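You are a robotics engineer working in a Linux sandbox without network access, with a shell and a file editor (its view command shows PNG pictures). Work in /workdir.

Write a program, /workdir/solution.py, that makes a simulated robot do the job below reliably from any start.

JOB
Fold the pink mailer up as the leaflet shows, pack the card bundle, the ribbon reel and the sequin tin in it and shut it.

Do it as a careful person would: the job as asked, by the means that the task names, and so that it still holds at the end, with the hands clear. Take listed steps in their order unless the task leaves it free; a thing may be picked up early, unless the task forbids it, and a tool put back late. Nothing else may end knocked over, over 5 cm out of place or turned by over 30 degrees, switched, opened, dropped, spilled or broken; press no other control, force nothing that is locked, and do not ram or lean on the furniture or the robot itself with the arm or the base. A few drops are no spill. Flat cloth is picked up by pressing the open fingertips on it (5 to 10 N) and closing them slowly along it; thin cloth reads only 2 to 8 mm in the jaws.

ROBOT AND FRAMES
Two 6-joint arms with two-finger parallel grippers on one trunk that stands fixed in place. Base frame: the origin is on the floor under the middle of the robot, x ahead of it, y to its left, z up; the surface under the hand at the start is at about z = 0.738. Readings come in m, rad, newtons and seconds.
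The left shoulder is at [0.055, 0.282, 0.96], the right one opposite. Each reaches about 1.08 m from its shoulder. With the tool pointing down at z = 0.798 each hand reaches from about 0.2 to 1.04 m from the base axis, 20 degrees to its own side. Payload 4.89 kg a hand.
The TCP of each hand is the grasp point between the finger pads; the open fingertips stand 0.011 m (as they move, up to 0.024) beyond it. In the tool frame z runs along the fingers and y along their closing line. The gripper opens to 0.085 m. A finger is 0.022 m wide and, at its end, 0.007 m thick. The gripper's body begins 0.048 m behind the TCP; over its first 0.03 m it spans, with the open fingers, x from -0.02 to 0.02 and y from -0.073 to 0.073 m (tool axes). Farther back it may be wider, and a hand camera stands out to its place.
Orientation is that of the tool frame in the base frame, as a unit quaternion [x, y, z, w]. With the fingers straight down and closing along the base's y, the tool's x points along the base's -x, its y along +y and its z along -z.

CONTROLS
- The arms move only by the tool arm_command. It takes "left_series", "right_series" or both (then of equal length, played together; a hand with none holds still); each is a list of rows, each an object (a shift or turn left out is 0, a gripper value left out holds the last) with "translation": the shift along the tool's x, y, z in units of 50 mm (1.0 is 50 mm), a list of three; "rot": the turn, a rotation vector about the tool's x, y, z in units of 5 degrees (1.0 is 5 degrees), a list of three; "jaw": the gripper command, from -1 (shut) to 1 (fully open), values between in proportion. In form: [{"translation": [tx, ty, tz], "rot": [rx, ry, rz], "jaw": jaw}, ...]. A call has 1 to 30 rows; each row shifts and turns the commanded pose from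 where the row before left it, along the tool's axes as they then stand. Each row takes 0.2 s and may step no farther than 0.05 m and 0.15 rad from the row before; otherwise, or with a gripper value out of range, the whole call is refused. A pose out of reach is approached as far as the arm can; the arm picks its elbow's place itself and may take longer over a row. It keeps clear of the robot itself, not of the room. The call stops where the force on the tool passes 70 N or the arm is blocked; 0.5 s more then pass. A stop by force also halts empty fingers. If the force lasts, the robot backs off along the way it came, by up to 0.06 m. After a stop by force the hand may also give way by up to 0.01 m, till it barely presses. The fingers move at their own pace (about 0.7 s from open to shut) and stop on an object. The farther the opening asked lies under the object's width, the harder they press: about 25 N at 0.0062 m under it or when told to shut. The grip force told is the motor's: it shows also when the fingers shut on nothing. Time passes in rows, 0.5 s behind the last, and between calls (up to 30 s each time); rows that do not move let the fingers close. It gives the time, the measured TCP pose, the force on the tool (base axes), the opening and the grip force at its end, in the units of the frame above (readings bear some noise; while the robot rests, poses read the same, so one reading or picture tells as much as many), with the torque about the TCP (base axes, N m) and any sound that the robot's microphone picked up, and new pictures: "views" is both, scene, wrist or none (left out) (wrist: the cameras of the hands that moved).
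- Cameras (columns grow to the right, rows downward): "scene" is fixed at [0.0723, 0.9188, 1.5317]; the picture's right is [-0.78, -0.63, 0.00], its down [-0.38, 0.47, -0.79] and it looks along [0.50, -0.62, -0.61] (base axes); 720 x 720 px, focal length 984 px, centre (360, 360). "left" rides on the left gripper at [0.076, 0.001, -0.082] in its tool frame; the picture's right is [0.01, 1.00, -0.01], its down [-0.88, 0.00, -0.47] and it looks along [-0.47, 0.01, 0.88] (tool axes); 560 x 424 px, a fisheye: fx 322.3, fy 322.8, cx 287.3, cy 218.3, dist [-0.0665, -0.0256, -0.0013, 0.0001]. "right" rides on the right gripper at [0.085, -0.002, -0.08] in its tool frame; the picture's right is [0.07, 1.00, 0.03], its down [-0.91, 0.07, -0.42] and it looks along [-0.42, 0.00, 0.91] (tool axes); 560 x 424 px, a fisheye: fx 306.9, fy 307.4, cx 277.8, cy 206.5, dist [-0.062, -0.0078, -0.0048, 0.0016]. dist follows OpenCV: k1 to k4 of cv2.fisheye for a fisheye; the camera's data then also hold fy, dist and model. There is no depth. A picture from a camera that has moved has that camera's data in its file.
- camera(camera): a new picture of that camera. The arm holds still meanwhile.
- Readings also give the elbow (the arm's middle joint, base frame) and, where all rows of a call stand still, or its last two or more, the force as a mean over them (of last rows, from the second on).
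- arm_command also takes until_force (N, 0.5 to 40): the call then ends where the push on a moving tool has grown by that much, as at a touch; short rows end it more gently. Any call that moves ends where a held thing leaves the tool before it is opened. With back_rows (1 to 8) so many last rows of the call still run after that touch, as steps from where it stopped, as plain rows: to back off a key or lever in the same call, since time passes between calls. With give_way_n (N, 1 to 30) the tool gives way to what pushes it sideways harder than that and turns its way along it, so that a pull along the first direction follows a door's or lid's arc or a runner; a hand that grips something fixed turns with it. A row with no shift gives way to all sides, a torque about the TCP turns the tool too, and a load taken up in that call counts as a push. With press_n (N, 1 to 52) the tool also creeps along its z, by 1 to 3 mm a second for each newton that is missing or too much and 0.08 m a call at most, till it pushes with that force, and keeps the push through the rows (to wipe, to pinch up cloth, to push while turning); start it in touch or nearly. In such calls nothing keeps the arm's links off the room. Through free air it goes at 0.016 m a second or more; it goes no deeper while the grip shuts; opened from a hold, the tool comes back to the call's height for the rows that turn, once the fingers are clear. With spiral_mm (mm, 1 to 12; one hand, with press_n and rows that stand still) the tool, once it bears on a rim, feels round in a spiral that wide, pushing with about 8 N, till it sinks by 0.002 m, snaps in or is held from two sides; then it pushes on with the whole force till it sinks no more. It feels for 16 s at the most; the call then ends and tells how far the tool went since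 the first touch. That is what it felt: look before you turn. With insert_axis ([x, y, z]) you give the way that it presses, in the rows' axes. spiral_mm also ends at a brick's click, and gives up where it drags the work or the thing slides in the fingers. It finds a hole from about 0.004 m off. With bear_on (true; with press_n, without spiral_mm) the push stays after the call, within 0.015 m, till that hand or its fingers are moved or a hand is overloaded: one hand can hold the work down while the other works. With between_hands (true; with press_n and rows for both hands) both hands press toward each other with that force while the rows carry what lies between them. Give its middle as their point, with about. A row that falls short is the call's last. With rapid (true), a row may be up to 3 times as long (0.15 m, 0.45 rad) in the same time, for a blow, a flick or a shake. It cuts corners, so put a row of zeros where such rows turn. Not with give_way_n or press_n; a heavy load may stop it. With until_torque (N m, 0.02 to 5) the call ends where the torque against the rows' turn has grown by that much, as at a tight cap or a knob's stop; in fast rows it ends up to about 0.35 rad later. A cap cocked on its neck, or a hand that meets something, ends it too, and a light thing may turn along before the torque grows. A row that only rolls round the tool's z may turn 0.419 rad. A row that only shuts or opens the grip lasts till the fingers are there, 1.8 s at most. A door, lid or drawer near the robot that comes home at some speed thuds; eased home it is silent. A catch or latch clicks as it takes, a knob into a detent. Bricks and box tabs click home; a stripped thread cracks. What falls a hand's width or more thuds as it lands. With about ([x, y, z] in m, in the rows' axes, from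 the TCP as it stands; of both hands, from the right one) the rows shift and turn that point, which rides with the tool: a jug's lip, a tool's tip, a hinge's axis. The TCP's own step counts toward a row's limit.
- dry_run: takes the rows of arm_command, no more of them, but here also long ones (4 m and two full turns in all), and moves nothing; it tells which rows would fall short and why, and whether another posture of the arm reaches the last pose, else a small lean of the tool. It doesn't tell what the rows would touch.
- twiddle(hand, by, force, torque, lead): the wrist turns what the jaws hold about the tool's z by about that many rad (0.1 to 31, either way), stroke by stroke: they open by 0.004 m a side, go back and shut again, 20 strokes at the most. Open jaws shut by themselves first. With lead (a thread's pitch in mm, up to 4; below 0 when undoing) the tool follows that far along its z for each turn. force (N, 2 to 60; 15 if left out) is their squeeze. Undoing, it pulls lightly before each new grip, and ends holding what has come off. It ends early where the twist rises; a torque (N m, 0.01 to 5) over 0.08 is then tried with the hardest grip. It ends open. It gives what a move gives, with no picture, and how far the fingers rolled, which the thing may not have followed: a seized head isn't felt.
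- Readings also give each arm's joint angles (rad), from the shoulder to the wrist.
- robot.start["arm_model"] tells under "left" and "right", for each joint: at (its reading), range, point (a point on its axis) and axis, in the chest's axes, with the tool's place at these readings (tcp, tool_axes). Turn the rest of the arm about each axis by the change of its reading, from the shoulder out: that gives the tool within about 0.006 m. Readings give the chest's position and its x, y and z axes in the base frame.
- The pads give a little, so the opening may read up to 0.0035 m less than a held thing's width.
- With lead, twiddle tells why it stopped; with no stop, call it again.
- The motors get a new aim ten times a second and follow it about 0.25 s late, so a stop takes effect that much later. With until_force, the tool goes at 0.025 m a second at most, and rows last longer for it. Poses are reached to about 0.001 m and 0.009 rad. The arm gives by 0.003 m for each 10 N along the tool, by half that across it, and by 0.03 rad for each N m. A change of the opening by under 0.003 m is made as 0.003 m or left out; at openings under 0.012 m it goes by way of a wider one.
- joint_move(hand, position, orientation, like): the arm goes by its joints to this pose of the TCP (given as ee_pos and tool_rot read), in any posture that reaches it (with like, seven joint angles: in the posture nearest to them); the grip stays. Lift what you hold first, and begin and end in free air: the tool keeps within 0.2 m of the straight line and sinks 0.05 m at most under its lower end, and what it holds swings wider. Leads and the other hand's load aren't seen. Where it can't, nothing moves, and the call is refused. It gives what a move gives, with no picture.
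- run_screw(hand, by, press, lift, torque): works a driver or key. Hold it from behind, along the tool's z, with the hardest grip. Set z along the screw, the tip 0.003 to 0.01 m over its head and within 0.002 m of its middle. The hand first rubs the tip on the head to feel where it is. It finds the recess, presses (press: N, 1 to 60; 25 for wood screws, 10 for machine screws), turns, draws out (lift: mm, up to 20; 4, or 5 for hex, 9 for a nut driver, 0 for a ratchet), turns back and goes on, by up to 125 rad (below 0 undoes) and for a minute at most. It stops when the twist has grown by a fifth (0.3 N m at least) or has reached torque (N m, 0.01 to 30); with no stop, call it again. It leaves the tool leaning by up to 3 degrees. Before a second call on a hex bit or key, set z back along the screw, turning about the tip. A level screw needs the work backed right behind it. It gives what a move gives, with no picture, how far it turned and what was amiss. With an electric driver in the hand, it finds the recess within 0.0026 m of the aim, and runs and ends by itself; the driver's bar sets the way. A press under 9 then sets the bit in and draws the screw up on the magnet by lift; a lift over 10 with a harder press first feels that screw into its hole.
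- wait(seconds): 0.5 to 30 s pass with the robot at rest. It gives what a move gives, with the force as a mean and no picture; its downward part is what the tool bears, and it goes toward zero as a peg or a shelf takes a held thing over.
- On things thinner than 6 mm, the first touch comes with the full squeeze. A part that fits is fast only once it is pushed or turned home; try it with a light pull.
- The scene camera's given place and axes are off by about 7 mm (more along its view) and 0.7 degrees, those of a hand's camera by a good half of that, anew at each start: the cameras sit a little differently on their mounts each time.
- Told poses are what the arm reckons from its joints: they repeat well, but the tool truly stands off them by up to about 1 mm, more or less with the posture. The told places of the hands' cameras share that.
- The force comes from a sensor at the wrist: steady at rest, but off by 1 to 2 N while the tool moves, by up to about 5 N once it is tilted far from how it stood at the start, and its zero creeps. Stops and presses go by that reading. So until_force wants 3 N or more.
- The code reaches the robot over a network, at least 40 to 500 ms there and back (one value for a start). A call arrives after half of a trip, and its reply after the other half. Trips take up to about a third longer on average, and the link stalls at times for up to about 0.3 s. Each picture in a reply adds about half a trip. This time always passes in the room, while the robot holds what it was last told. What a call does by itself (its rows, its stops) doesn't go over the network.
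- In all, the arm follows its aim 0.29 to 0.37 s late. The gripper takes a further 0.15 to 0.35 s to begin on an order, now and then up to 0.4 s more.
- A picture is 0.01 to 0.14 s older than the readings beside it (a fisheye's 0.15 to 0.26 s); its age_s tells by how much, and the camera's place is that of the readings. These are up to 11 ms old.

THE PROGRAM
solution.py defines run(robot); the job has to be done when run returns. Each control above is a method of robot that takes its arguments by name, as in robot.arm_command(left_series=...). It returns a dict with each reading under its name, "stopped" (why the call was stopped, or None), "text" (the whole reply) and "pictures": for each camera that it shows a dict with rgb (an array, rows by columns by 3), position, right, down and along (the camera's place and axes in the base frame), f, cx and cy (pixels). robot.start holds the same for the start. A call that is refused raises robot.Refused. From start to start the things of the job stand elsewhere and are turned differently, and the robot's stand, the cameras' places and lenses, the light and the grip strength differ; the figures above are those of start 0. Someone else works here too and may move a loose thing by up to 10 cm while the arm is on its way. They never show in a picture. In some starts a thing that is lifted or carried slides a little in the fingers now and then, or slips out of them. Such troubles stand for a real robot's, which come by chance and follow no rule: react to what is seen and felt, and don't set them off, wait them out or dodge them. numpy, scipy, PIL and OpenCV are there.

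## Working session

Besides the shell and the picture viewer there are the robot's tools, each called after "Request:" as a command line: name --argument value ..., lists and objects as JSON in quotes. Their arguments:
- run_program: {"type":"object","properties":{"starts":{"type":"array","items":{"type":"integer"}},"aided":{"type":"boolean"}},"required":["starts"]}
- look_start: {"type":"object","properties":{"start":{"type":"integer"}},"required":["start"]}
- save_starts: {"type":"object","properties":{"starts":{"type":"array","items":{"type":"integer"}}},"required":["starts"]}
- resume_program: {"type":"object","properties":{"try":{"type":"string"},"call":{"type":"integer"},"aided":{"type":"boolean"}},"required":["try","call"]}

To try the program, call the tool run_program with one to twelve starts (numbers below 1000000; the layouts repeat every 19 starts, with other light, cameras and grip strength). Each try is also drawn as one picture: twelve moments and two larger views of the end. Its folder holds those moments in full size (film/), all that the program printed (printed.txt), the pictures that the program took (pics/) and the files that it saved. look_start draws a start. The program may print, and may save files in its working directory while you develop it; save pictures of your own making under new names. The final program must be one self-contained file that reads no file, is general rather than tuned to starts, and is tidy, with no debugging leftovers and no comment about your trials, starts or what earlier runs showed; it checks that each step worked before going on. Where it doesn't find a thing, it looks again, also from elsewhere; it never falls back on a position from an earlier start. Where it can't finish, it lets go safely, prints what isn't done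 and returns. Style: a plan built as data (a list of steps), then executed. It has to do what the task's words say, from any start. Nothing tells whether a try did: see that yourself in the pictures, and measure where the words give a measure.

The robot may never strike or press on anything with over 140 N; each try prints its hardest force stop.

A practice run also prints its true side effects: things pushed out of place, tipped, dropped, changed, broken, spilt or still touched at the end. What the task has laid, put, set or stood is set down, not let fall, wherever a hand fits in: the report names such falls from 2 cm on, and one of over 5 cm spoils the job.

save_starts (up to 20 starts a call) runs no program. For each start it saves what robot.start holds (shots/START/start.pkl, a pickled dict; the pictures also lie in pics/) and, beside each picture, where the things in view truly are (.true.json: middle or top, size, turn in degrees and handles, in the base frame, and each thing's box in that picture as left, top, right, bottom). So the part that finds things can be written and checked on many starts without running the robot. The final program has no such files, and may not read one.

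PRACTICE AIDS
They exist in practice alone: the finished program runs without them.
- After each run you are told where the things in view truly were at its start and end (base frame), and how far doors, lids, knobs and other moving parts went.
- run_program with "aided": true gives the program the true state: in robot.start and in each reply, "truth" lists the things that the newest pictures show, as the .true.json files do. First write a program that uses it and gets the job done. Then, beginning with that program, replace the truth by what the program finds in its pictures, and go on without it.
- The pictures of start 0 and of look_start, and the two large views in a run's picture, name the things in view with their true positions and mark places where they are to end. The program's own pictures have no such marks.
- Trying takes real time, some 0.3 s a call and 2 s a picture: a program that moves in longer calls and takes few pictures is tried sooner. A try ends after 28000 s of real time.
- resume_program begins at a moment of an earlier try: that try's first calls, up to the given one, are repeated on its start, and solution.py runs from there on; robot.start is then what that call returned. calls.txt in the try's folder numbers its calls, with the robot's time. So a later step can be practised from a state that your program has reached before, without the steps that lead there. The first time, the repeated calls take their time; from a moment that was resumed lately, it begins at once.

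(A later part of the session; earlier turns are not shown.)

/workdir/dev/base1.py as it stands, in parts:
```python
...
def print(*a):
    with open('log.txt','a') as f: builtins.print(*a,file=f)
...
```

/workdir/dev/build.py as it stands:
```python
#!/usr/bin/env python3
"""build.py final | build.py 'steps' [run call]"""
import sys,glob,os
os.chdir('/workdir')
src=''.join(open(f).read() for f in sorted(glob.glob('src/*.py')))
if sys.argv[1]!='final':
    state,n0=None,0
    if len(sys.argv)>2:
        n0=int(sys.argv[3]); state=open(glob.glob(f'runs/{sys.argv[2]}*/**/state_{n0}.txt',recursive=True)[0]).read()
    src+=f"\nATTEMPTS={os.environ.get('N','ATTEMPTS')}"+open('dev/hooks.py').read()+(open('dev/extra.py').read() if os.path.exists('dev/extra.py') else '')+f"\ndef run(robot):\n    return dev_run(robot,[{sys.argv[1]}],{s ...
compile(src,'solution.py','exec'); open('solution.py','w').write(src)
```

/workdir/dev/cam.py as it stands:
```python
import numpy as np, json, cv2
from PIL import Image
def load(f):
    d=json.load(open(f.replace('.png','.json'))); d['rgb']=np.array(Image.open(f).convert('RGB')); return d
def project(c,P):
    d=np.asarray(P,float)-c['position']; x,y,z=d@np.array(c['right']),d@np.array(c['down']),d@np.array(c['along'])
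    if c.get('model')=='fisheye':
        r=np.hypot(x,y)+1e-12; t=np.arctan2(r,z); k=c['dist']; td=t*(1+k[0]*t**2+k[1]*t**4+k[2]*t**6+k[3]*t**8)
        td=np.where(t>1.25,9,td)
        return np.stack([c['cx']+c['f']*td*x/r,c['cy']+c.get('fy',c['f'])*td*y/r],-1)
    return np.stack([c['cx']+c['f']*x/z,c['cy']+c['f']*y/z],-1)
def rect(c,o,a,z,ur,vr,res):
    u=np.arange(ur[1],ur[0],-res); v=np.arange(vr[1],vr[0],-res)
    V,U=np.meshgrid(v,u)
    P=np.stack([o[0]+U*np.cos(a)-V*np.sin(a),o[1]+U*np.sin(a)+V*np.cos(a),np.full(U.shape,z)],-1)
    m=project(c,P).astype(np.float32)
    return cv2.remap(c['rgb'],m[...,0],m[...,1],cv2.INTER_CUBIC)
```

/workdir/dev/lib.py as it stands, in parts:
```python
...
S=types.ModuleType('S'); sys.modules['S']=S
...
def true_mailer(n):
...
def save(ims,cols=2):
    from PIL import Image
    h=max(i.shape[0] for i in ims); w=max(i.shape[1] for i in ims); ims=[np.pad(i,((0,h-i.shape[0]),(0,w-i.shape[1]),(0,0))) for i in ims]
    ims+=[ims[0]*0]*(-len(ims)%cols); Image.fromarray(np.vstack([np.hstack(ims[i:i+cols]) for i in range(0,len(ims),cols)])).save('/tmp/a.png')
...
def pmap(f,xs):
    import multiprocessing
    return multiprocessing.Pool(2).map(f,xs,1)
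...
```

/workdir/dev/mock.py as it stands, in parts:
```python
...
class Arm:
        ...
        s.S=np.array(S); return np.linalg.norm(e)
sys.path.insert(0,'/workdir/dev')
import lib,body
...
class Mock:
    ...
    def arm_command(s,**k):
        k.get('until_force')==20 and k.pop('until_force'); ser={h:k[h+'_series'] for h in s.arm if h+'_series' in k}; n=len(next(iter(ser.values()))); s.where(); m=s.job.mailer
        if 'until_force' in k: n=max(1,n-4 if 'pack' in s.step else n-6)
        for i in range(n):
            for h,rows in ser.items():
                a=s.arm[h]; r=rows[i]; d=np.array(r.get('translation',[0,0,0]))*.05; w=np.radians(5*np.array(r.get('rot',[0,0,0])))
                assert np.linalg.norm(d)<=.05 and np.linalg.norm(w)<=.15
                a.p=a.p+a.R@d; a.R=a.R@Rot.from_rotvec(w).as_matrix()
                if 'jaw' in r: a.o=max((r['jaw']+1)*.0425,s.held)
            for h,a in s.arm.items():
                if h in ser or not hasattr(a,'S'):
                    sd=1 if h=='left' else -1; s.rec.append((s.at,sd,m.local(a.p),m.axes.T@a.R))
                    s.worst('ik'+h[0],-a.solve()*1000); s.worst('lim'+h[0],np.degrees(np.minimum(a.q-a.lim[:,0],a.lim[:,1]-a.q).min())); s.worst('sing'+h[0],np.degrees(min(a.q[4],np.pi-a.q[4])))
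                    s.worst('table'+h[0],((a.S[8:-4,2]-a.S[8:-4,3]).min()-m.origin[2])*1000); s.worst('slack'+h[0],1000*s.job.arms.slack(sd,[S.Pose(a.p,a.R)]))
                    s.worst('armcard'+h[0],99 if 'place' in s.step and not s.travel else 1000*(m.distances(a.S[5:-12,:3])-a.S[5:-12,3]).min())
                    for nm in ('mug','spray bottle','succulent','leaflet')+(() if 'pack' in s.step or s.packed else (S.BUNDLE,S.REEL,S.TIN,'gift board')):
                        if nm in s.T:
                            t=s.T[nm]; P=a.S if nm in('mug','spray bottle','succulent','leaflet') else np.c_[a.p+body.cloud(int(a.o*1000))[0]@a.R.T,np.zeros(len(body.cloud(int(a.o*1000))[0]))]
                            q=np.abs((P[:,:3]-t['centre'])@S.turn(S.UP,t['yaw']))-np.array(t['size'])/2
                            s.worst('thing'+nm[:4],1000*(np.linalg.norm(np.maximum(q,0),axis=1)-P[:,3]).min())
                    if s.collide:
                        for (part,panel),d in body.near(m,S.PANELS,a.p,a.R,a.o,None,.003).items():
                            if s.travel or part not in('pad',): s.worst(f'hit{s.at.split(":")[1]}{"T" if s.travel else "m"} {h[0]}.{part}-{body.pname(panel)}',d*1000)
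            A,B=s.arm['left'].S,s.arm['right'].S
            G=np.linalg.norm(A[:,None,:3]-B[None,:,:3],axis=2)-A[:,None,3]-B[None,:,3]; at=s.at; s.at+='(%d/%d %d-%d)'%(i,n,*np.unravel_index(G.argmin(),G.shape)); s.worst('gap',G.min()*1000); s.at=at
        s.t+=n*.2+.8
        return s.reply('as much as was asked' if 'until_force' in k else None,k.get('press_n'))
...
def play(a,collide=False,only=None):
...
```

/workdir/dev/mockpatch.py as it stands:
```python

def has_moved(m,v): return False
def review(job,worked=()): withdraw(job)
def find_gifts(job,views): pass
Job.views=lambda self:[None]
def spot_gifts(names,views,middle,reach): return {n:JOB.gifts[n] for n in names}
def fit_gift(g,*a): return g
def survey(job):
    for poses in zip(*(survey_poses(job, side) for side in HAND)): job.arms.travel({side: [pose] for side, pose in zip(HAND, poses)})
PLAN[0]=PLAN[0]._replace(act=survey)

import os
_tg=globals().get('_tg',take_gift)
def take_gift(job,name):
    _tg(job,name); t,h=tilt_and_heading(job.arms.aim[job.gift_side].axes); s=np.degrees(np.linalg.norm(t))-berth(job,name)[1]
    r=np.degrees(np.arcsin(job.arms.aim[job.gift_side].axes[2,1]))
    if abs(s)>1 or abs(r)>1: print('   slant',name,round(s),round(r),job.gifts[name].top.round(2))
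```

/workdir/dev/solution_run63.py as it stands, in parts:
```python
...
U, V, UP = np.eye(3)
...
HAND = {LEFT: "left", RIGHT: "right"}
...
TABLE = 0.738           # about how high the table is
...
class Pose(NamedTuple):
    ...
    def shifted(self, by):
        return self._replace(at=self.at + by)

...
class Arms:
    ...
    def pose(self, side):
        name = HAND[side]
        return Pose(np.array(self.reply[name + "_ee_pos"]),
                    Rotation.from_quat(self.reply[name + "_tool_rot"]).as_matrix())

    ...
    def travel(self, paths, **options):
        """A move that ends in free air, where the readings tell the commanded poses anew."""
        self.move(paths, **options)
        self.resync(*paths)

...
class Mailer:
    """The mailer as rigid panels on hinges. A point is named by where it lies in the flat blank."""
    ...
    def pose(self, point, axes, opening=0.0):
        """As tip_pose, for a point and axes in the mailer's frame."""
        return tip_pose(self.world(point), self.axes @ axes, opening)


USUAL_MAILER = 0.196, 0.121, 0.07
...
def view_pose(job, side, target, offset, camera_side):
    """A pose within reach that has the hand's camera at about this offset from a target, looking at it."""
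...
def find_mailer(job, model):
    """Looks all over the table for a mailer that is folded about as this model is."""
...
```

View /tmp/a.png

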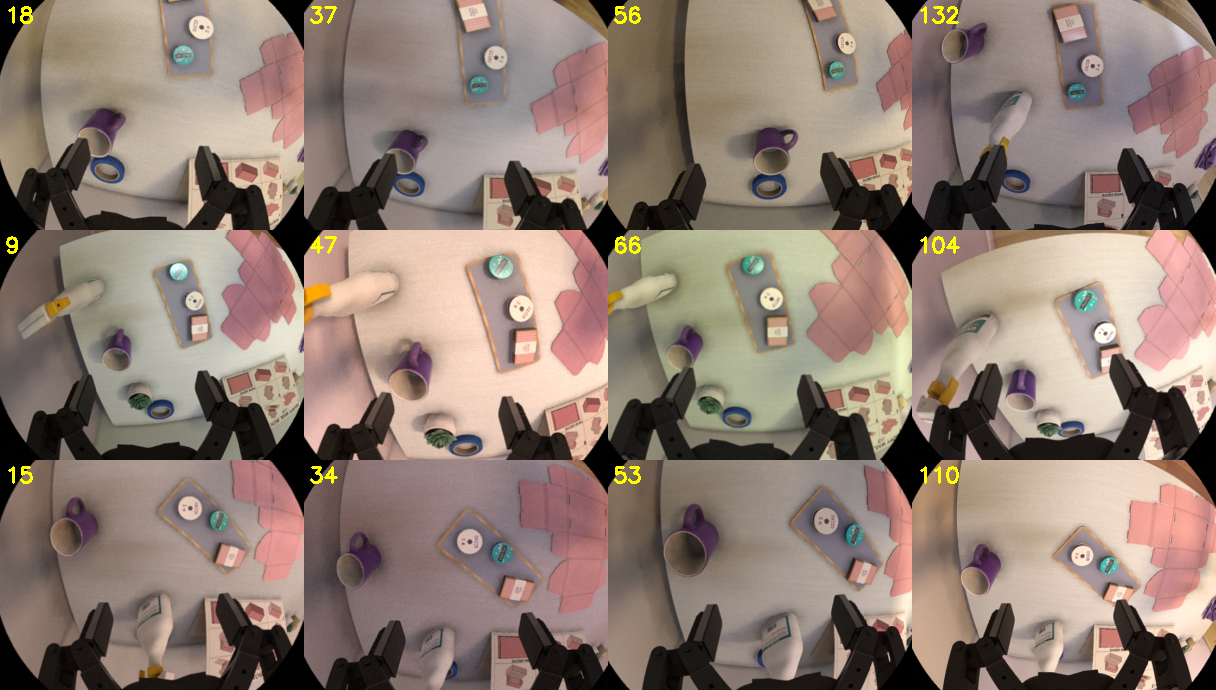

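```bash
cd /workdir; cat > dev/haz.py <<'E'
import sys; sys.path.insert(0,'/workdir/dev')
import mock
from lib import *
C=json.load(open('/workdir/dev/clutter.json'))
C['18']['spray bottle']={'centre':[.6,-.472,.875]}
_solve=mock.Arm.solve
def go(n):
    rec=[]
    def solve(s):
        e=_solve(s); rec.append((S.JOB.arms.robot.step,s.S.copy())); return e
    mock.Arm.solve=solve
    m=mock.play(n); return rec
if __name__=='__main__':
    R=pmap(go,range(19)); pickle.dump(R,open('/tmp/haz.pkl','wb'))
E
time python3 dev/haz.py | cut -c1-150
cat > /tmp/f.py <<'E'
import sys; sys.path.insert(0,'/workdir/dev')
from haz import *
R=pickle.load(open('/tmp/haz.pkl','rb')); ims=[]
col={'side':(255,120,120),'ears':(120,200,120),'pack':(130,130,255),'back':(230,200,80)}
for n,rec in enumerate(R):
    m=true_mailer(n); z=m.origin[2]; im=np.full((260,290,3),255,np.uint8); k=230
    px=lambda p:(int((0.5-p[1])*k),int((1.2-p[0])*k))
    for key in ('side','ears','back','pack',None):
        for st,B in rec:
            if (st[:4]==key) or (key is None and st[:4] not in col):
                for b in B[10:]:
                    h=b[2]-z-.27
                    if h<b[3]: cv2.circle(im,px(b),int(k*np.sqrt(b[3]**2-max(h,0)**2)),col.get(key,(190,190,190)),-1)
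    o=''
    for nm,t in C[str(n)].items():
        if nm in('mug','spray bottle','succulent'):
            cv2.circle(im,px(t['centre']),int(k*.05),(0,0,0),1+(nm[0:2]=='sp')); w={}
            for st,B in rec:
                d=(np.hypot(np.maximum(np.linalg.norm(B[:,:2]-t['centre'][:2],axis=1)-.05,0),np.maximum(B[:,2]-z-.27,0))-B[:,3]).min(); w[st]=min(w.get(st,9),d)
            o+=''.join(f' {nm[:3]}:{s}={d*1000:.0f}' for s,d in w.items() if d<.03)
        elif nm in S.GIFTS: cv2.circle(im,px(t['centre']),4,(0,120,120),-1)
    cv2.circle(im,px(m.origin),5,(255,0,255),-1); cv2.putText(im,str(n),(250,20),0,.6,(0,0,0),1); im[0]=0; im[:,0]=0; ims.append(im); print(n,o)
save(ims,5)
E
python3 /tmp/f.py
```

```text
   slant card bundle 2 -10 [ 0.94 -0.1   0.75]
1 t=496  |packca slackr=5@7
0 t=495 
2 t=536  ors>(0.73,0.23,2) lid>(0.73,0.21,2)
3 t=528  ors>(0.62,0.12,16) lid>(0.62,0.12,12) |ears-1 thingribb=11@9
5 t=535  ors>(0.66,0.27,28) lid>(0.66,0.27,12) |ears-1 thingcard=8@10 |shut_lid armcardl=11@28
4 t=511  ors>(0.59,0.30,3) |ears-1 thingsucc=3@10 thingcard=6@10 |side-1 thingcard=13@9
   slant sequin tin 28 -5 [0.94 0.1  0.77]
7 t=535  ors>(0.61,0.38,3) lid>(0.68,0.30,3) |packca slackr=-7@10 |packse slackr=1@23
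6 t=542  ors>(0.72,0.28,3) lid>(0.73,0.22,3)
8 t=525  ors>(0.51,0.07,11) |packse slackr=-1@7 |shut_lid armcardl=11@28
9 t=550  ank>(0.52,0.18,-5) ors>(0.60,0.32,0) lid>(0.60,0.30,0)
10 t=531  ank>(0.44,0.12,-5) ors>(0.58,0.20,3)
11 t=540  ank>(0.53,0.12,-5) ors>(0.57,0.20,0)
12 t=517  ank>(0.57,0.20,4) |ears-1 thingcard=14@9
13 t=533  ank>(0.54,0.16,9) ors>(0.58,0.20,9)
15 t=503  |ears-1 thingsequ=3@9 thinggift=9@9
14 t=556  ank>(0.40,0.33,0) ors>(0.56,0.45,0) lid>(0.57,0.35,0) |front slackr=-0@6 |ears1 slackr=-7@4 |roll_side-1 limr=2@19 slackr=-12@19 |roll_side1
16 t=552  ank>(0.51,0.20,13) ors>(0.65,0.32,13) lid>(0.65,0.30,12)
17 t=552  ank>(0.65,0.26,-5) ors>(0.61,0.38,0) lid>(0.62,0.30,0) |wing1 slackr=5@4 |tuck slackr=5@4
18 t=539  ors>(0.55,0.07,16) lid>(0.55,0.07,12) |ears-1 thingribb=14@9
0  mug:ears-1=16 mug:packri=-27 mug:packse=-27
1  mug:packca=-45
2 
3  suc:ears-1=-7 suc:side-1=14
4  suc:survey=1 suc:ears-1=-33 suc:side-1=4 suc:roll_side-1=29
5 
6 
7 
8 
9 
10  mug:ears-1=25 mug:side-1=7 mug:packca=30
11 
12  suc:ears-1=17 suc:packca=-28 suc:packri=29 suc:packse=-45
13 
14  suc:packri=5 suc:packse=7
15  mug:packca=21
16 
17 
18  mug:ears-1=28 spr:survey=9 spr:back=23 spr:ears-1=-41 spr:side-1=-45 spr:roll_side-1=-13
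real	2m40.423s
user	5m7.862s
sys	0m0.421s
```

View /tmp/a.png

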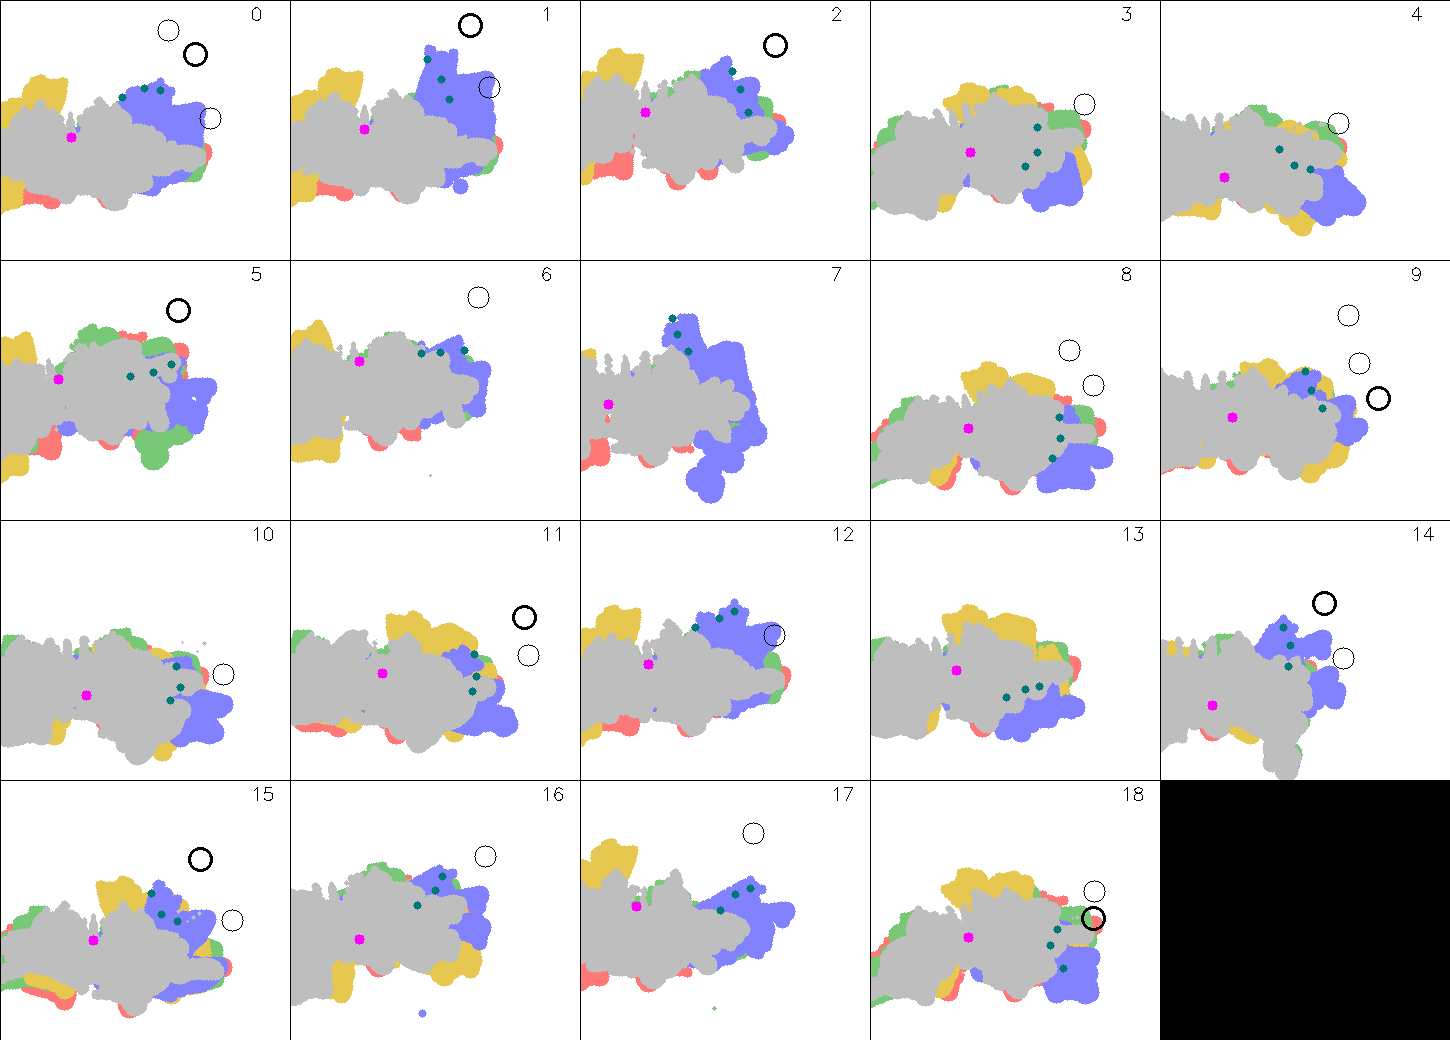

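```bash
cd /workdir; cat dev/ed.py; sed -n '70,140p' dev/hooks.py | cut -c1-220; ls dev/extra.py; cat > dev/extra.py <<'E'

def scan_only(job):
    job.mailer = find_mailer(job, Mailer(np.array([0.6, 0, TABLE]), 0, *USUAL_MAILER))
    poses = {side: view_pose(job, side, job.mailer.origin + (0.12, side * 0.42, 0), 0.6 * UP, side * V) for side in HAND}
    for a, b in ((0, 0), (1, 0), (1, 1), (0, 1)):
        job.arms.travel({side: [pose.shifted(-0.04 * (a * U + b * side * V))] for side, pose in poses.items()}, rest=2, views="wrist")
E
```

```text
def sub(f,a,b,n=1):
    f='/workdir/src/'+f+'.py' if '/' not in f else f
    s=open(f).read(); assert a in s,(f,a); open(f,'w').write(s.replace(a,b) if n==0 else s.replace(a,b,n))
def between(f,a,b,new):
    """replace from the start of a up to (not including) b; b=None: to the end"""
    f='/workdir/src/'+f+'.py' if '/' not in f else f
    s=open(f).read(); i=s.index(a); j=s.index(b,i+1) if b else len(s); open(f,'w').write(s[:i]+new+s[j:])
    def w_gift(g,*a):
        f=_fit_gift(g,*a); t=spy.T.get(g.name)
        log('  gift',g.name,f and t and np.round(1000*np.array([*(f.top-t['centre'])[:2],f.width-t['size'][1]]),1)); return f
    def w_let_go(job):
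        log('TROUBLE',repr(_sys.exc_info()[1]),spy.joints(True),gift_log(job)); snap(job,'scene','left','right'); _let_go(job)
    def w_attempt(job,step):
        spy.step=step.act.__name__+str(step.args); log('==',step.act.__name__,*step.args,f"t={job.arms.reply['time']:.0f} call={spy.n}",spy.joints(True),gift_log(job))
        try: _attempt(job,step)
        except Failed as e: log('FAILED',spy.step,f'call={spy.n}',str(e)[:100]); raise
        finally: save_state(job)
    G.update(measure=w_measure,fit_mailer=w_fit,has_moved=w_moved,fit_gift=w_gift,let_go=w_let_go,attempt=w_attempt)
def gift_log(job):
    T=job.arms.robot.T
    return ' '.join(f"{k[:4]}{np.round(job.mailer.local(T[k]['centre'])*1000).astype(int).tolist()}t{T[k].get('tilt')}" for k in (BUNDLE,REEL,TIN) if k in T and job.mailer and abs(job.mailer.local(T[k]['centre'])[1])<.15
def P(a,b=None): return PLAN[a:b]
def dev_run(robot,steps,state=None,n0=0,verbose=True):
    spy=Spy(robot,n0); spy.verbose=verbose; job=Job(Arms(spy),{} if state else {k:Camera(p) for k,p in robot.start['pictures'].items()}); spy.job=job; t0=_time.time(); watch(spy)
    if state:
        d=_pickle.loads(_b64.b64decode(state)); job.arms.aim={k:Pose(*v) for k,v in d.pop('aim').items()}
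        spy.T={**d.pop('T'),**spy.T}
        for k,v in d.items(): setattr(job,k,thaw(v))
    ok=False
    try: ok=all(carry_out(job,step if isinstance(step,Step) else Step('x',step[0],step[1:])) for step in steps)
    except Exception: log('FAILED CRASH',_tb.format_exc())
    log('== end','DONE' if ok else 'GAVE UP',f"t={job.arms.reply['time']:.0f} real={_time.time()-t0:.0f} call={spy.n}",spy.joints(True),gift_log(job))
    return job
def save_state(job):
    spy=job.arms.robot; d={k:freeze(v) for k,v in vars(job).items() if k!='arms'}; d['T']=spy.T
    d['aim']={k:tuple(v) for k,v in job.arms.aim.items()}
    open(f'state_{spy.n}.txt','w').write(_b64.b64encode(_pickle.dumps(d)).decode())
def freeze(v):
    if isinstance(v,(Mailer,Gift,Camera)): return ('@',type(v).__name__,{k:freeze(x) for k,x in vars(v).items()})
    if isinstance(v,dict): return {k:freeze(x) for k,x in v.items()}
    if isinstance(v,list): return [freeze(x) for x in v]
    return v
def thaw(v):
    if isinstance(v,tuple) and len(v)==3 and isinstance(v[0],str) and v[0]=='@':
        o=object.__new__(globals()[v[1]]); vars(o).update({k:thaw(x) for k,x in v[2].items()}); return o
    if isinstance(v,dict): return {k:thaw(x) for k,x in v.items()}
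    if isinstance(v,list): return [thaw(x) for x in v]
    return vls: cannot access 'dev/extra.py': No such file or directory
```

```bash
cd /workdir && N=1 python3 dev/build.py '(scan_only,)' && echo built
```

```text
built
```

Request:
run_program --starts '[132,0,1,2,5,9,11,14,53,4]' --aided true

```text
start 132: the program ran to its end; ended at 15 s after 5 calls; force stops 0; side effects: none; picture: runs/065_start132/film.png
truly, at the start (base frame, m): pink mailer middle [0.514, 0.072, 0.741], turned -60.0 degrees; card bundle middle [0.381, -0.342, 0.754], turned 20.0 degrees; pink mailer inside top [0.518, 0.074, 0.743], turned -60.0 degrees; ribbon reel middle [0.481, -0.284, 0.755], turned 174.0 degrees; sequin tin middle [0.549, -0.317, 0.755], turned -80.0 degrees; spray bottle middle [0.6, -0.472, 0.875], turned -44.0 degrees; pink mailer back wall middle [0.597, 0.121, 0.741], turned to -0.0 degrees (shut 90.0, open 0.0); pink mailer right back ear middle [0.655, 0.02, 0.741], turned to 0.0 degrees (shut 90.0, open 0.0); pink mailer right outer wall middle [0.579, -0.039, 0.741], turned to -0.0 degrees (shut 90.0, open 0.0); pink mailer left back ear middle [0.537, 0.221, 0.741], turned to 0.0 degrees (shut 90.0, open 0.0); pink mailer front wall middle [0.431, 0.024, 0.741], turned to 0.0 degrees (shut 90.0, open 0.0); pink mailer left outer wall middle [0.449, 0.183, 0.741], turned to -0.0 degrees (shut 90.0, open 0.0); gift board middle [0.462, -0.313, 0.743], turned 100.0 degrees; pink mailer lid middle [0.679, 0.169, 0.741], turned to -0.0 degrees (shut 90.0, open 0.0); pink mailer right wall top middle [0.599, -0.073, 0.741], turned to 0.0 degrees (shut 90.0, open 0.0); pink mailer right front ear middle [0.491, -0.076, 0.741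], turned to -0.0 degrees (shut 90.0, open 0.0)
truly, at the end (base frame, m): pink mailer middle [0.514, 0.072, 0.741], turned -60.0 degrees; card bundle middle [0.381, -0.342, 0.754], turned 20.0 degrees; pink mailer inside top [0.518, 0.074, 0.743], turned -60.0 degrees; ribbon reel middle [0.481, -0.284, 0.755], turned 174.0 degrees; sequin tin middle [0.549, -0.317, 0.755], turned -80.0 degrees; pink mailer left wall top middle [0.429, 0.217, 0.741], turned to 0.0 degrees (shut 90.0, open 0.0); pink mailer left inner wall middle [0.41, 0.251, 0.741], turned to 0.0 degrees (shut 90.0, open 0.0); pink mailer right wall top middle [0.599, -0.073, 0.741], turned to 0.0 degrees (shut 90.0, open 0.0); pink mailer right inner wall middle [0.619, -0.106, 0.741], turned to 0.0 degrees (shut 90.0, open 0.0); pink mailer left outer wall middle [0.449, 0.183, 0.741], turned to -0.0 degrees (shut 90.0, open 0.0); pink mailer right outer wall middle [0.579, -0.039, 0.741], turned to -0.0 degrees (shut 90.0, open 0.0); pink mailer right front ear middle [0.491, -0.076, 0.741], turned to -0.0 degrees (shut 90.0, open 0.0); pink mailer left front ear middle [0.374, 0.125, 0.741], turned to -0.0 degrees (shut 90.0, open 0.0); pink mailer left back ear middle [0.537, 0.221, 0.741], turned to 0.0 degrees (shut 90.0, open 0.0); pink mailer right back ear middle [0.655, 0.02, 0.741], turned to 0.0 degrees (shut 90.0, open 0.0); pink mailer front wall middle [0.431, 0.024, 0.741], turned to 0.0 degrees (shut 90.0, open 0.0)
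truly, parts that move: pink mailer back wall turns from 90 (shut) to 0 (open) degrees: -0 at the start, -0 to -0 on the way, -0 at the end; pink mailer right back ear turns from 90 (shut) to 0 (open) degrees: 0 at the start, 0 to 0 on the way, 0 at the end; pink mailer right outer wall turns from 90 (shut) to 0 (open) degrees: -0 at the start, -0 to -0 on the way, -0 at the end; pink mailer left back ear turns from 90 (shut) to 0 (open) degrees: 0 at the start, 0 to 0 on the way, 0 at the end; pink mailer front wall turns from 90 (shut) to 0 (open) degrees: 0 at the start, 0 to 0 on the way, 0 at the end; pink mailer left outer wall turns from 90 (shut) to 0 (open) degrees: -0 at the start, -0 to -0 on the way, -0 at the end; pink mailer lid turns from 90 (shut) to 0 (open) degrees: -0 at the start, -0 to -0 on the way, -0 at the end; pink mailer right wall top turns from 90 (shut) to 0 (open) degrees: 0 at the start, 0 to 0 on the way, 0 at the end

start 0: the program ran to its end; ended at 26 s after 7 calls; force stops 0; side effects: none; picture: runs/065_start0/film.png
truly, at the start (base frame, m): pink mailer middle [0.604, 0.19, 0.739], turned -88.0 degrees; card bundle middle [0.778, -0.031, 0.751], turned 53.0 degrees; pink mailer inside top [0.609, 0.19, 0.741], turned -88.0 degrees; ribbon reel middle [0.815, -0.127, 0.751], turned 34.0 degrees; sequin tin middle [0.805, -0.198, 0.752], turned -122.0 degrees; pink mailer left front ear middle [0.506, 0.313, 0.739], turned to -0.0 degrees (shut 90.0, open 0.0); pink mailer left outer wall middle [0.599, 0.323, 0.739], turned to 0.0 degrees (shut 90.0, open 0.0); pink mailer front wall middle [0.509, 0.186, 0.739], turned to 0.0 degrees (shut 90.0, open 0.0); pink mailer left wall top middle [0.598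, 0.358, 0.739], turned to 0.0 degrees (shut 90.0, open 0.0); pink mailer left inner wall middle [0.597, 0.392, 0.739], turned to 0.0 degrees (shut 90.0, open 0.0); pink mailer left back ear middle [0.694, 0.32, 0.739], turned to 0.0 degrees (shut 90.0, open 0.0); pink mailer back wall middle [0.7, 0.193, 0.739], turned to -0.0 degrees (shut 90.0, open 0.0); pink mailer right front ear middle [0.514, 0.06, 0.739], turned to -0.0 degrees (shut 90.0, open 0.0); pink mailer right outer wall middle [0.609, 0.056, 0.739], turned to 0.0 degrees (shut 90.0, open 0.0); mug middle [0.685, -0.416, 0.789], turned -142.0 degrees; pink mailer left lid wing middle [0.789, 0.31, 0.739], turned to 0.0 degrees (shut 90.0, open 0.0)
truly, at the end (base frame, m): pink mailer middle [0.604, 0.19, 0.739], turned -88.0 degrees; card bundle middle [0.778, -0.031, 0.751], turned 53.0 degrees; pink mailer inside top [0.609, 0.19, 0.741], turned -88.0 degrees; ribbon reel middle [0.815, -0.127, 0.751], turned 34.0 degrees; sequin tin middle [0.805, -0.198, 0.752], turned -122.0 degrees; pink mailer right wall top middle [0.61, 0.022, 0.739], turned to 0.0 degrees (shut 90.0, open 0.0); pink mailer left inner wall middle [0.597, 0.392, 0.739], turned to 0.0 degrees (shut 90.0, open 0.0); pink mailer left wall top middle [0.598, 0.358, 0.739], turned to 0.0 degrees (shut 90.0, open 0.0); pink mailer right inner wall middle [0.611, -0.012, 0.739], turned to 0.0 degrees (shut 90.0, open 0.0); pink mailer right outer wall middle [0.609, 0.056, 0.739], turned to 0.0 degrees (shut 90.0, open 0.0); pink mailer left outer wall middle [0.599, 0.323, 0.739], turned to 0.0 degrees (shut 90.0, open 0.0); pink mailer right front ear middle [0.514, 0.06, 0.739], turned to -0.0 degrees (shut 90.0, open 0.0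); pink mailer left front ear middle [0.506, 0.313, 0.739], turned to -0.0 degrees (shut 90.0, open 0.0); pink mailer right back ear middle [0.702, 0.066, 0.739], turned to 0.0 degrees (shut 90.0, open 0.0); pink mailer left back ear middle [0.694, 0.32, 0.739], turned to 0.0 degrees (shut 90.0, open 0.0); pink mailer front wall middle [0.509, 0.186, 0.739], turned to 0.0 degrees (shut 90.0, open 0.0)
truly, parts that move: pink mailer left front ear turns from 90 (shut) to 0 (open) degrees: -0 at the start, -0 to -0 on the way, -0 at the end; pink mailer left outer wall turns from 90 (shut) to 0 (open) degrees: 0 at the start, 0 to 0 on the way, 0 at the end; pink mailer front wall turns from 90 (shut) to 0 (open) degrees: 0 at the start, 0 to 0 on the way, 0 at the end; pink mailer left wall top turns from 90 (shut) to 0 (open) degrees: 0 at the start, 0 to 0 on the way, 0 at the end; pink mailer left inner wall turns from 90 (shut) to 0 (open) degrees: 0 at the start, 0 to 0 on the way, 0 at the end; pink mailer left back ear turns from 90 (shut) to 0 (open) degrees: 0 at the start, 0 to 0 on the way, 0 at the end; pink mailer back wall turns from 90 (shut) to 0 (open) degrees: -0 at the start, -0 to -0 on the way, -0 at the end; pink mailer right front ear turns from 90 (shut) to 0 (open) degrees: -0 at the start, -0 to -0 on the way, -0 at the end
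Could not x: the mailer does not look as it should

start 1: the program ran to its end; ended at 27 s after 7 calls; force stops 0; side effects: none; picture: runs/065_start1/film.png
truly, at the start (base frame, m): pink mailer middle [0.638, 0.174, 0.732], turned -88.0 degrees; card bundle middle [0.943, -0.098, 0.745], turned 109.0 degrees; pink mailer inside top [0.642, 0.175, 0.734], turned -88.0 degrees; ribbon reel middle [0.853, -0.16, 0.745], turned -77.0 degrees; sequin tin middle [0.769, -0.195, 0.746], turned -14.0 degrees; pink mailer left outer wall middle [0.633, 0.299, 0.732], turned to 0.0 degrees (shut 90.0, open 0.0); pink mailer left front ear middle [0.54, 0.289, 0.732], turned to -0.0 degrees (shut 90.0, open 0.0); mug middle [0.82, -0.369, 0.777], turned 90.0 degrees; pink mailer left wall top middle [0.631, 0.334, 0.732], turned to 0.0 degrees (shut 90.0, open 0.0); pink mailer front wall middle [0.544, 0.171, 0.732], turned to 0.0 degrees (shut 90.0, open 0.0); pink mailer left inner wall middle [0.63, 0.368, 0.732], turned to 0.0 degrees (shut 90.0, open 0.0); pink mailer left back ear middle [0.726, 0.296, 0.732], turned to 0.0 degrees (shut 90.0, open 0.0); pink mailer back wall middle [0.732, 0.178, 0.732], turned to -0.0 degrees (shut 90.0, open 0.0); pink mailer right front ear middle [0.549, 0.053, 0.732], turned to -0.0 degrees (shut 90.0, open 0.0); pink mailer right outer wall middle [0.643, 0.05, 0.732], turned to 0.0 degrees (shut 90.0, open 0.0); pink mailer left lid wing middle [0.821, 0.287, 0.732], turned to 0.0 degrees (shut 90.0, open 0.0)
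truly, at the end (base frame, m): pink mailer middle [0.638, 0.174, 0.732], turned -88.0 degrees; card bundle middle [0.943, -0.098, 0.745], turned 109.0 degrees; pink mailer inside top [0.642, 0.175, 0.734], turned -88.0 degrees; ribbon reel middle [0.853, -0.16, 0.745], turned -77.0 degrees; sequin tin middle [0.769, -0.195, 0.746], turned -14.0 degrees; pink mailer left inner wall middle [0.63, 0.368, 0.732], turned to 0.0 degrees (shut 90.0, open 0.0); pink mailer left wall top middle [0.631, 0.334, 0.732], turned to 0.0 degrees (shut 90.0, open 0.0); pink mailer right inner wall middle [0.645, -0.019, 0.732], turned to 0.0 degrees (shut 90.0, open 0.0); pink mailer right wall top middle [0.644, 0.015, 0.732], turned to 0.0 degrees (shut 90.0, open 0.0); pink mailer left outer wall middle [0.633, 0.299, 0.732], turned to 0.0 degrees (shut 90.0, open 0.0); pink mailer right outer wall middle [0.643, 0.05, 0.732], turned to 0.0 degrees (shut 90.0, open 0.0); pink mailer left front ear middle [0.54, 0.289, 0.732], turned to -0.0 degrees (shut 90.0, open 0.0); pink mailer right front ear middle [0.549, 0.053, 0.732], turned to -0.0 degrees (shut 90.0, open 0.0); pink mailer left back ear middle [0.726, 0.296, 0.732], turned to 0.0 degrees (shut 90.0, open 0.0); pink mailer right back ear middle [0.735, 0.06, 0.732], turned to 0.0 degrees (shut 90.0, open 0.0); pink mailer front wall middle [0.544, 0.171, 0.732], turned to 0.0 degrees (shut 90.0, open 0.0)
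truly, parts that move: pink mailer left outer wall turns from 90 (shut) to 0 (open) degrees: 0 at the start, 0 to 0 on the way, 0 at the end; pink mailer left front ear turns from 90 (shut) to 0 (open) degrees: -0 at the start, -0 to -0 on the way, -0 at the end; pink mailer left wall top turns from 90 (shut) to 0 (open) degrees: 0 at the start, 0 to 0 on the way, 0 at the end; pink mailer front wall turns from 90 (shut) to 0 (open) degrees: 0 at the start, 0 to 0 on the way, 0 at the end; pink mailer left inner wall turns from 90 (shut) to 0 (open) degrees: 0 at the start, 0 to 0 on the way, 0 at the end; pink mailer left back ear turns from 90 (shut) to 0 (open) degrees: 0 at the start, 0 to 0 on the way, 0 at the end; pink mailer back wall turns from 90 (shut) to 0 (open) degrees: -0 at the start, -0 to -0 on the way, -0 at the end; pink mailer right front ear turns from 90 (shut) to 0 (open) degrees: -0 at the start, -0 to -0 on the way, -0 at the end
Could not x: the mailer does not look as it should

start 2: the program ran to its end; ended at 31 s after 7 calls; force stops 0; side effects: none; picture: runs/065_start2/film.png
truly, at the start (base frame, m): pink mailer middle [0.71, 0.214, 0.732], turned -90.0 degrees; card bundle middle [0.891, -0.161, 0.745], turned 95.0 degrees; pink mailer inside top [0.714, 0.214, 0.734], turned -90.0 degrees; ribbon reel middle [0.813, -0.196, 0.745], turned -13.0 degrees; sequin tin middle [0.71, -0.234, 0.745], turned 104.0 degrees; pink mailer front wall middle [0.611, 0.214, 0.732], turned to 0.0 degrees (shut 90.0, open 0.0); pink mailer left front ear middle [0.612, 0.335, 0.732], turned to -0.0 degrees (shut 90.0, open 0.0); pink mailer left outer wall middle [0.71, 0.348, 0.732], turned to 0.0 degrees (shut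 90.0, open 0.0); pink mailer left wall top middle [0.71, 0.389, 0.732], turned to 0.0 degrees (shut 90.0, open 0.0); gift board middle [0.805, -0.212, 0.734], turned -67.0 degrees; pink mailer right front ear middle [0.613, 0.093, 0.732], turned to -0.0 degrees (shut 90.0, open 0.0); pink mailer back wall middle [0.809, 0.214, 0.732], turned to -0.0 degrees (shut 90.0, open 0.0); pink mailer right outer wall middle [0.71, 0.08, 0.732], turned to 0.0 degrees (shut 90.0, open 0.0); pink mailer left back ear middle [0.808, 0.335, 0.732], turned to 0.0 degrees (shut 90.0, open 0.0); pink mailer left inner wall middle [0.71, 0.429, 0.732], turned to 0.0 degrees (shut 90.0, open 0.0); pink mailer right wall top middle [0.71, 0.039, 0.732], turned to 0.0 degrees (shut 90.0, open 0.0)
truly, at the end (base frame, m): pink mailer middle [0.71, 0.214, 0.732], turned -90.0 degrees; card bundle middle [0.891, -0.161, 0.745], turned 95.0 degrees; pink mailer inside top [0.714, 0.214, 0.734], turned -90.0 degrees; ribbon reel middle [0.813, -0.196, 0.745], turned -13.0 degrees; sequin tin middle [0.71, -0.234, 0.745], turned 104.0 degrees; pink mailer right wall top middle [0.71, 0.039, 0.732], turned to 0.0 degrees (shut 90.0, open 0.0); pink mailer left wall top middle [0.71, 0.389, 0.732], turned to 0.0 degrees (shut 90.0, open 0.0); pink mailer left inner wall middle [0.71, 0.429, 0.732], turned to 0.0 degrees (shut 90.0, open 0.0); pink mailer right outer wall middle [0.71, 0.08, 0.732], turned to 0.0 degrees (shut 90.0, open 0.0); pink mailer right inner wall middle [0.711, -0.001, 0.732], turned to 0.0 degrees (shut 90.0, open 0.0); pink mailer left outer wall middle [0.71, 0.348, 0.732], turned to 0.0 degrees (shut 90.0, open 0.0); pink mailer right front ear middle [0.613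, 0.093, 0.732], turned to -0.0 degrees (shut 90.0, open 0.0); pink mailer left front ear middle [0.612, 0.335, 0.732], turned to -0.0 degrees (shut 90.0, open 0.0); pink mailer right back ear middle [0.808, 0.094, 0.732], turned to 0.0 degrees (shut 90.0, open 0.0); pink mailer left back ear middle [0.808, 0.335, 0.732], turned to 0.0 degrees (shut 90.0, open 0.0); pink mailer front wall middle [0.611, 0.214, 0.732], turned to 0.0 degrees (shut 90.0, open 0.0)
truly, parts that move: pink mailer front wall turns from 90 (shut) to 0 (open) degrees: 0 at the start, 0 to 0 on the way, 0 at the end; pink mailer left front ear turns from 90 (shut) to 0 (open) degrees: -0 at the start, -0 to -0 on the way, -0 at the end; pink mailer left outer wall turns from 90 (shut) to 0 (open) degrees: 0 at the start, 0 to 0 on the way, 0 at the end; pink mailer left wall top turns from 90 (shut) to 0 (open) degrees: 0 at the start, 0 to 0 on the way, 0 at the end; pink mailer right front ear turns from 90 (shut) to 0 (open) degrees: -0 at the start, -0 to -0 on the way, -0 at the end; pink mailer back wall turns from 90 (shut) to 0 (open) degrees: -0 at the start, -0 to -0 on the way, -0 at the end; pink mailer right outer wall turns from 90 (shut) to 0 (open) degrees: 0 at the start, 0 to 0 on the way, 0 at the end; pink mailer left back ear turns from 90 (shut) to 0 (open) degrees: 0 at the start, 0 to 0 on the way, 0 at the end
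Could not x: the mailer does not look as it should

start 5: the program ran to its end; ended at 27 s after 7 calls; force stops 0; side effects: none; picture: runs/065_start5/film.png
truly, at the start (base frame, m): pink mailer middle [0.68, 0.247, 0.749], turned -62.0 degrees; card bundle middle [0.692, -0.067, 0.762], turned -132.0 degrees; pink mailer inside top [0.684, 0.249, 0.75], turned -62.0 degrees; ribbon reel middle [0.711, -0.169, 0.761], turned -129.0 degrees; sequin tin middle [0.747, -0.246, 0.762], turned 8.0 degrees; pink mailer front wall middle [0.594, 0.201, 0.749], turned to 0.0 degrees (shut 90.0, open 0.0); gift board middle [0.715, -0.138, 0.75], turned 12.0 degrees; pink mailer left front ear middle [0.537, 0.311, 0.749], turned to -0.0 degrees (shut 90.0, open 0.0); pink mailer right front ear middle [0.653, 0.092, 0.749], turned to -0.0 degrees (shut 90.0, open 0.0); pink mailer left outer wall middle [0.616, 0.368, 0.749], turned to -0.0 degrees (shut 90.0, open 0.0); spray bottle middle [0.979, -0.277, 0.882], turned 144.0 degrees; pink mailer left wall top middle [0.597, 0.403, 0.749], turned to 0.0 degrees (shut 90.0, open 0.0); pink mailer right outer wall middle [0.744, 0.126, 0.749], turned to -0.0 degrees (shut 90.0, open 0.0); pink mailer left inner wall middle [0.578, 0.438, 0.749], turned to 0.0 degrees (shut 90.0, open 0.0); pink mailer back wall middle [0.766, 0.292, 0.749], turned to -0.0 degrees (shut 90.0, open 0.0); pink mailer right wall top middle [0.763, 0.09, 0.749], turned to 0.0 degrees (shut 90.0, open 0.0)
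truly, at the end (base frame, m): pink mailer middle [0.68, 0.247, 0.749], turned -62.0 degrees; card bundle middle [0.692, -0.067, 0.762], turned -132.0 degrees; pink mailer inside top [0.684, 0.249, 0.75], turned -62.0 degrees; ribbon reel middle [0.711, -0.169, 0.761], turned -129.0 degrees; sequin tin middle [0.747, -0.246, 0.762], turned 8.0 degrees; pink mailer right wall top middle [0.763, 0.09, 0.749], turned to 0.0 degrees (shut 90.0, open 0.0); pink mailer left wall top middle [0.597, 0.403, 0.749], turned to 0.0 degrees (shut 90.0, open 0.0); pink mailer right inner wall middle [0.782, 0.055, 0.749], turned to 0.0 degrees (shut 90.0, open 0.0); pink mailer left outer wall middle [0.616, 0.368, 0.749], turned to -0.0 degrees (shut 90.0, open 0.0); pink mailer left inner wall middle [0.578, 0.438, 0.749], turned to 0.0 degrees (shut 90.0, open 0.0); pink mailer right outer wall middle [0.744, 0.126, 0.749], turned to -0.0 degrees (shut 90.0, open 0.0); pink mailer left front ear middle [0.537, 0.311, 0.749], turned to -0.0 degrees (shut 90.0, open 0.0); pink mailer right front ear middle [0.653, 0.092, 0.749], turned to -0.0 degrees (shut 90.0, open 0.0); pink mailer left back ear middle [0.707, 0.401, 0.749], turned to 0.0 degrees (shut 90.0, open 0.0); pink mailer right back ear middle [0.823, 0.182, 0.749], turned to 0.0 degrees (shut 90.0, open 0.0); pink mailer front wall middle [0.594, 0.201, 0.749], turned to 0.0 degrees (shut 90.0, open 0.0)
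truly, parts that move: pink mailer front wall turns from 90 (shut) to 0 (open) degrees: 0 at the start, 0 to 0 on the way, 0 at the end; pink mailer left front ear turns from 90 (shut) to 0 (open) degrees: -0 at the start, -0 to -0 on the way, -0 at the end; pink mailer right front ear turns from 90 (shut) to 0 (open) degrees: -0 at the start, -0 to -0 on the way, -0 at the end; pink mailer left outer wall turns from 90 (shut) to 0 (open) degrees: -0 at the start, -0 to -0 on the way, -0 at the end; pink mailer left wall top turns from 90 (shut) to 0 (open) degrees: 0 at the start, 0 to 0 on the way, 0 at the end; pink mailer right outer wall turns from 90 (shut) to 0 (open) degrees: -0 at the start, -0 to -0 on the way, -0 at the end; pink mailer left inner wall turns from 90 (shut) to 0 (open) degrees: 0 at the start, 0 to 0 on the way, 0 at the end; pink mailer back wall turns from 90 (shut) to 0 (open) degrees: -0 at the start, -0 to -0 on the way, -0 at the end
Could not x: the mailer does not look as it should

start 9: the program ran to its end; ended at 27 s after 7 calls; force stops 0; side effects: none; picture: runs/065_start9/film.png
truly, at the start (base frame, m): pink mailer middle [0.516, 0.183, 0.75], turned -123.0 degrees; card bundle middle [0.715, -0.134, 0.764], turned -173.0 degrees; pink mailer inside top [0.52, 0.181, 0.752], turned -123.0 degrees; ribbon reel middle [0.633, -0.157, 0.763], turned -31.0 degrees; sequin tin middle [0.554, -0.205, 0.762], turned 148.0 degrees; spray bottle middle [0.6, -0.451, 0.883], turned -71.0 degrees; pink mailer left outer wall middle [0.592, 0.299, 0.75], turned to -0.0 degrees (shut 90.0, open 0.0); pink mailer left wall top middle [0.614, 0.331, 0.75], turned to 0.0 degrees (shut 90.0, open 0.0); pink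 mailer left front ear middle [0.509, 0.339, 0.75], turned to -0.0 degrees (shut 90.0, open 0.0); pink mailer left back ear middle [0.662, 0.238, 0.75], turned to 0.0 degrees (shut 90.0, open 0.0); pink mailer left inner wall middle [0.634, 0.363, 0.75], turned to 0.0 degrees (shut 90.0, open 0.0); mug middle [0.752, -0.367, 0.794], turned 167.0 degrees; pink mailer front wall middle [0.439, 0.234, 0.75], turned to 0.0 degrees (shut 90.0, open 0.0); pink mailer back wall middle [0.594, 0.132, 0.75], turned to -0.0 degrees (shut 90.0, open 0.0); gift board middle [0.654, -0.173, 0.752], turned -69.0 degrees; pink mailer left lid wing middle [0.736, 0.18, 0.75], turned to 0.0 degrees (shut 90.0, open 0.0)
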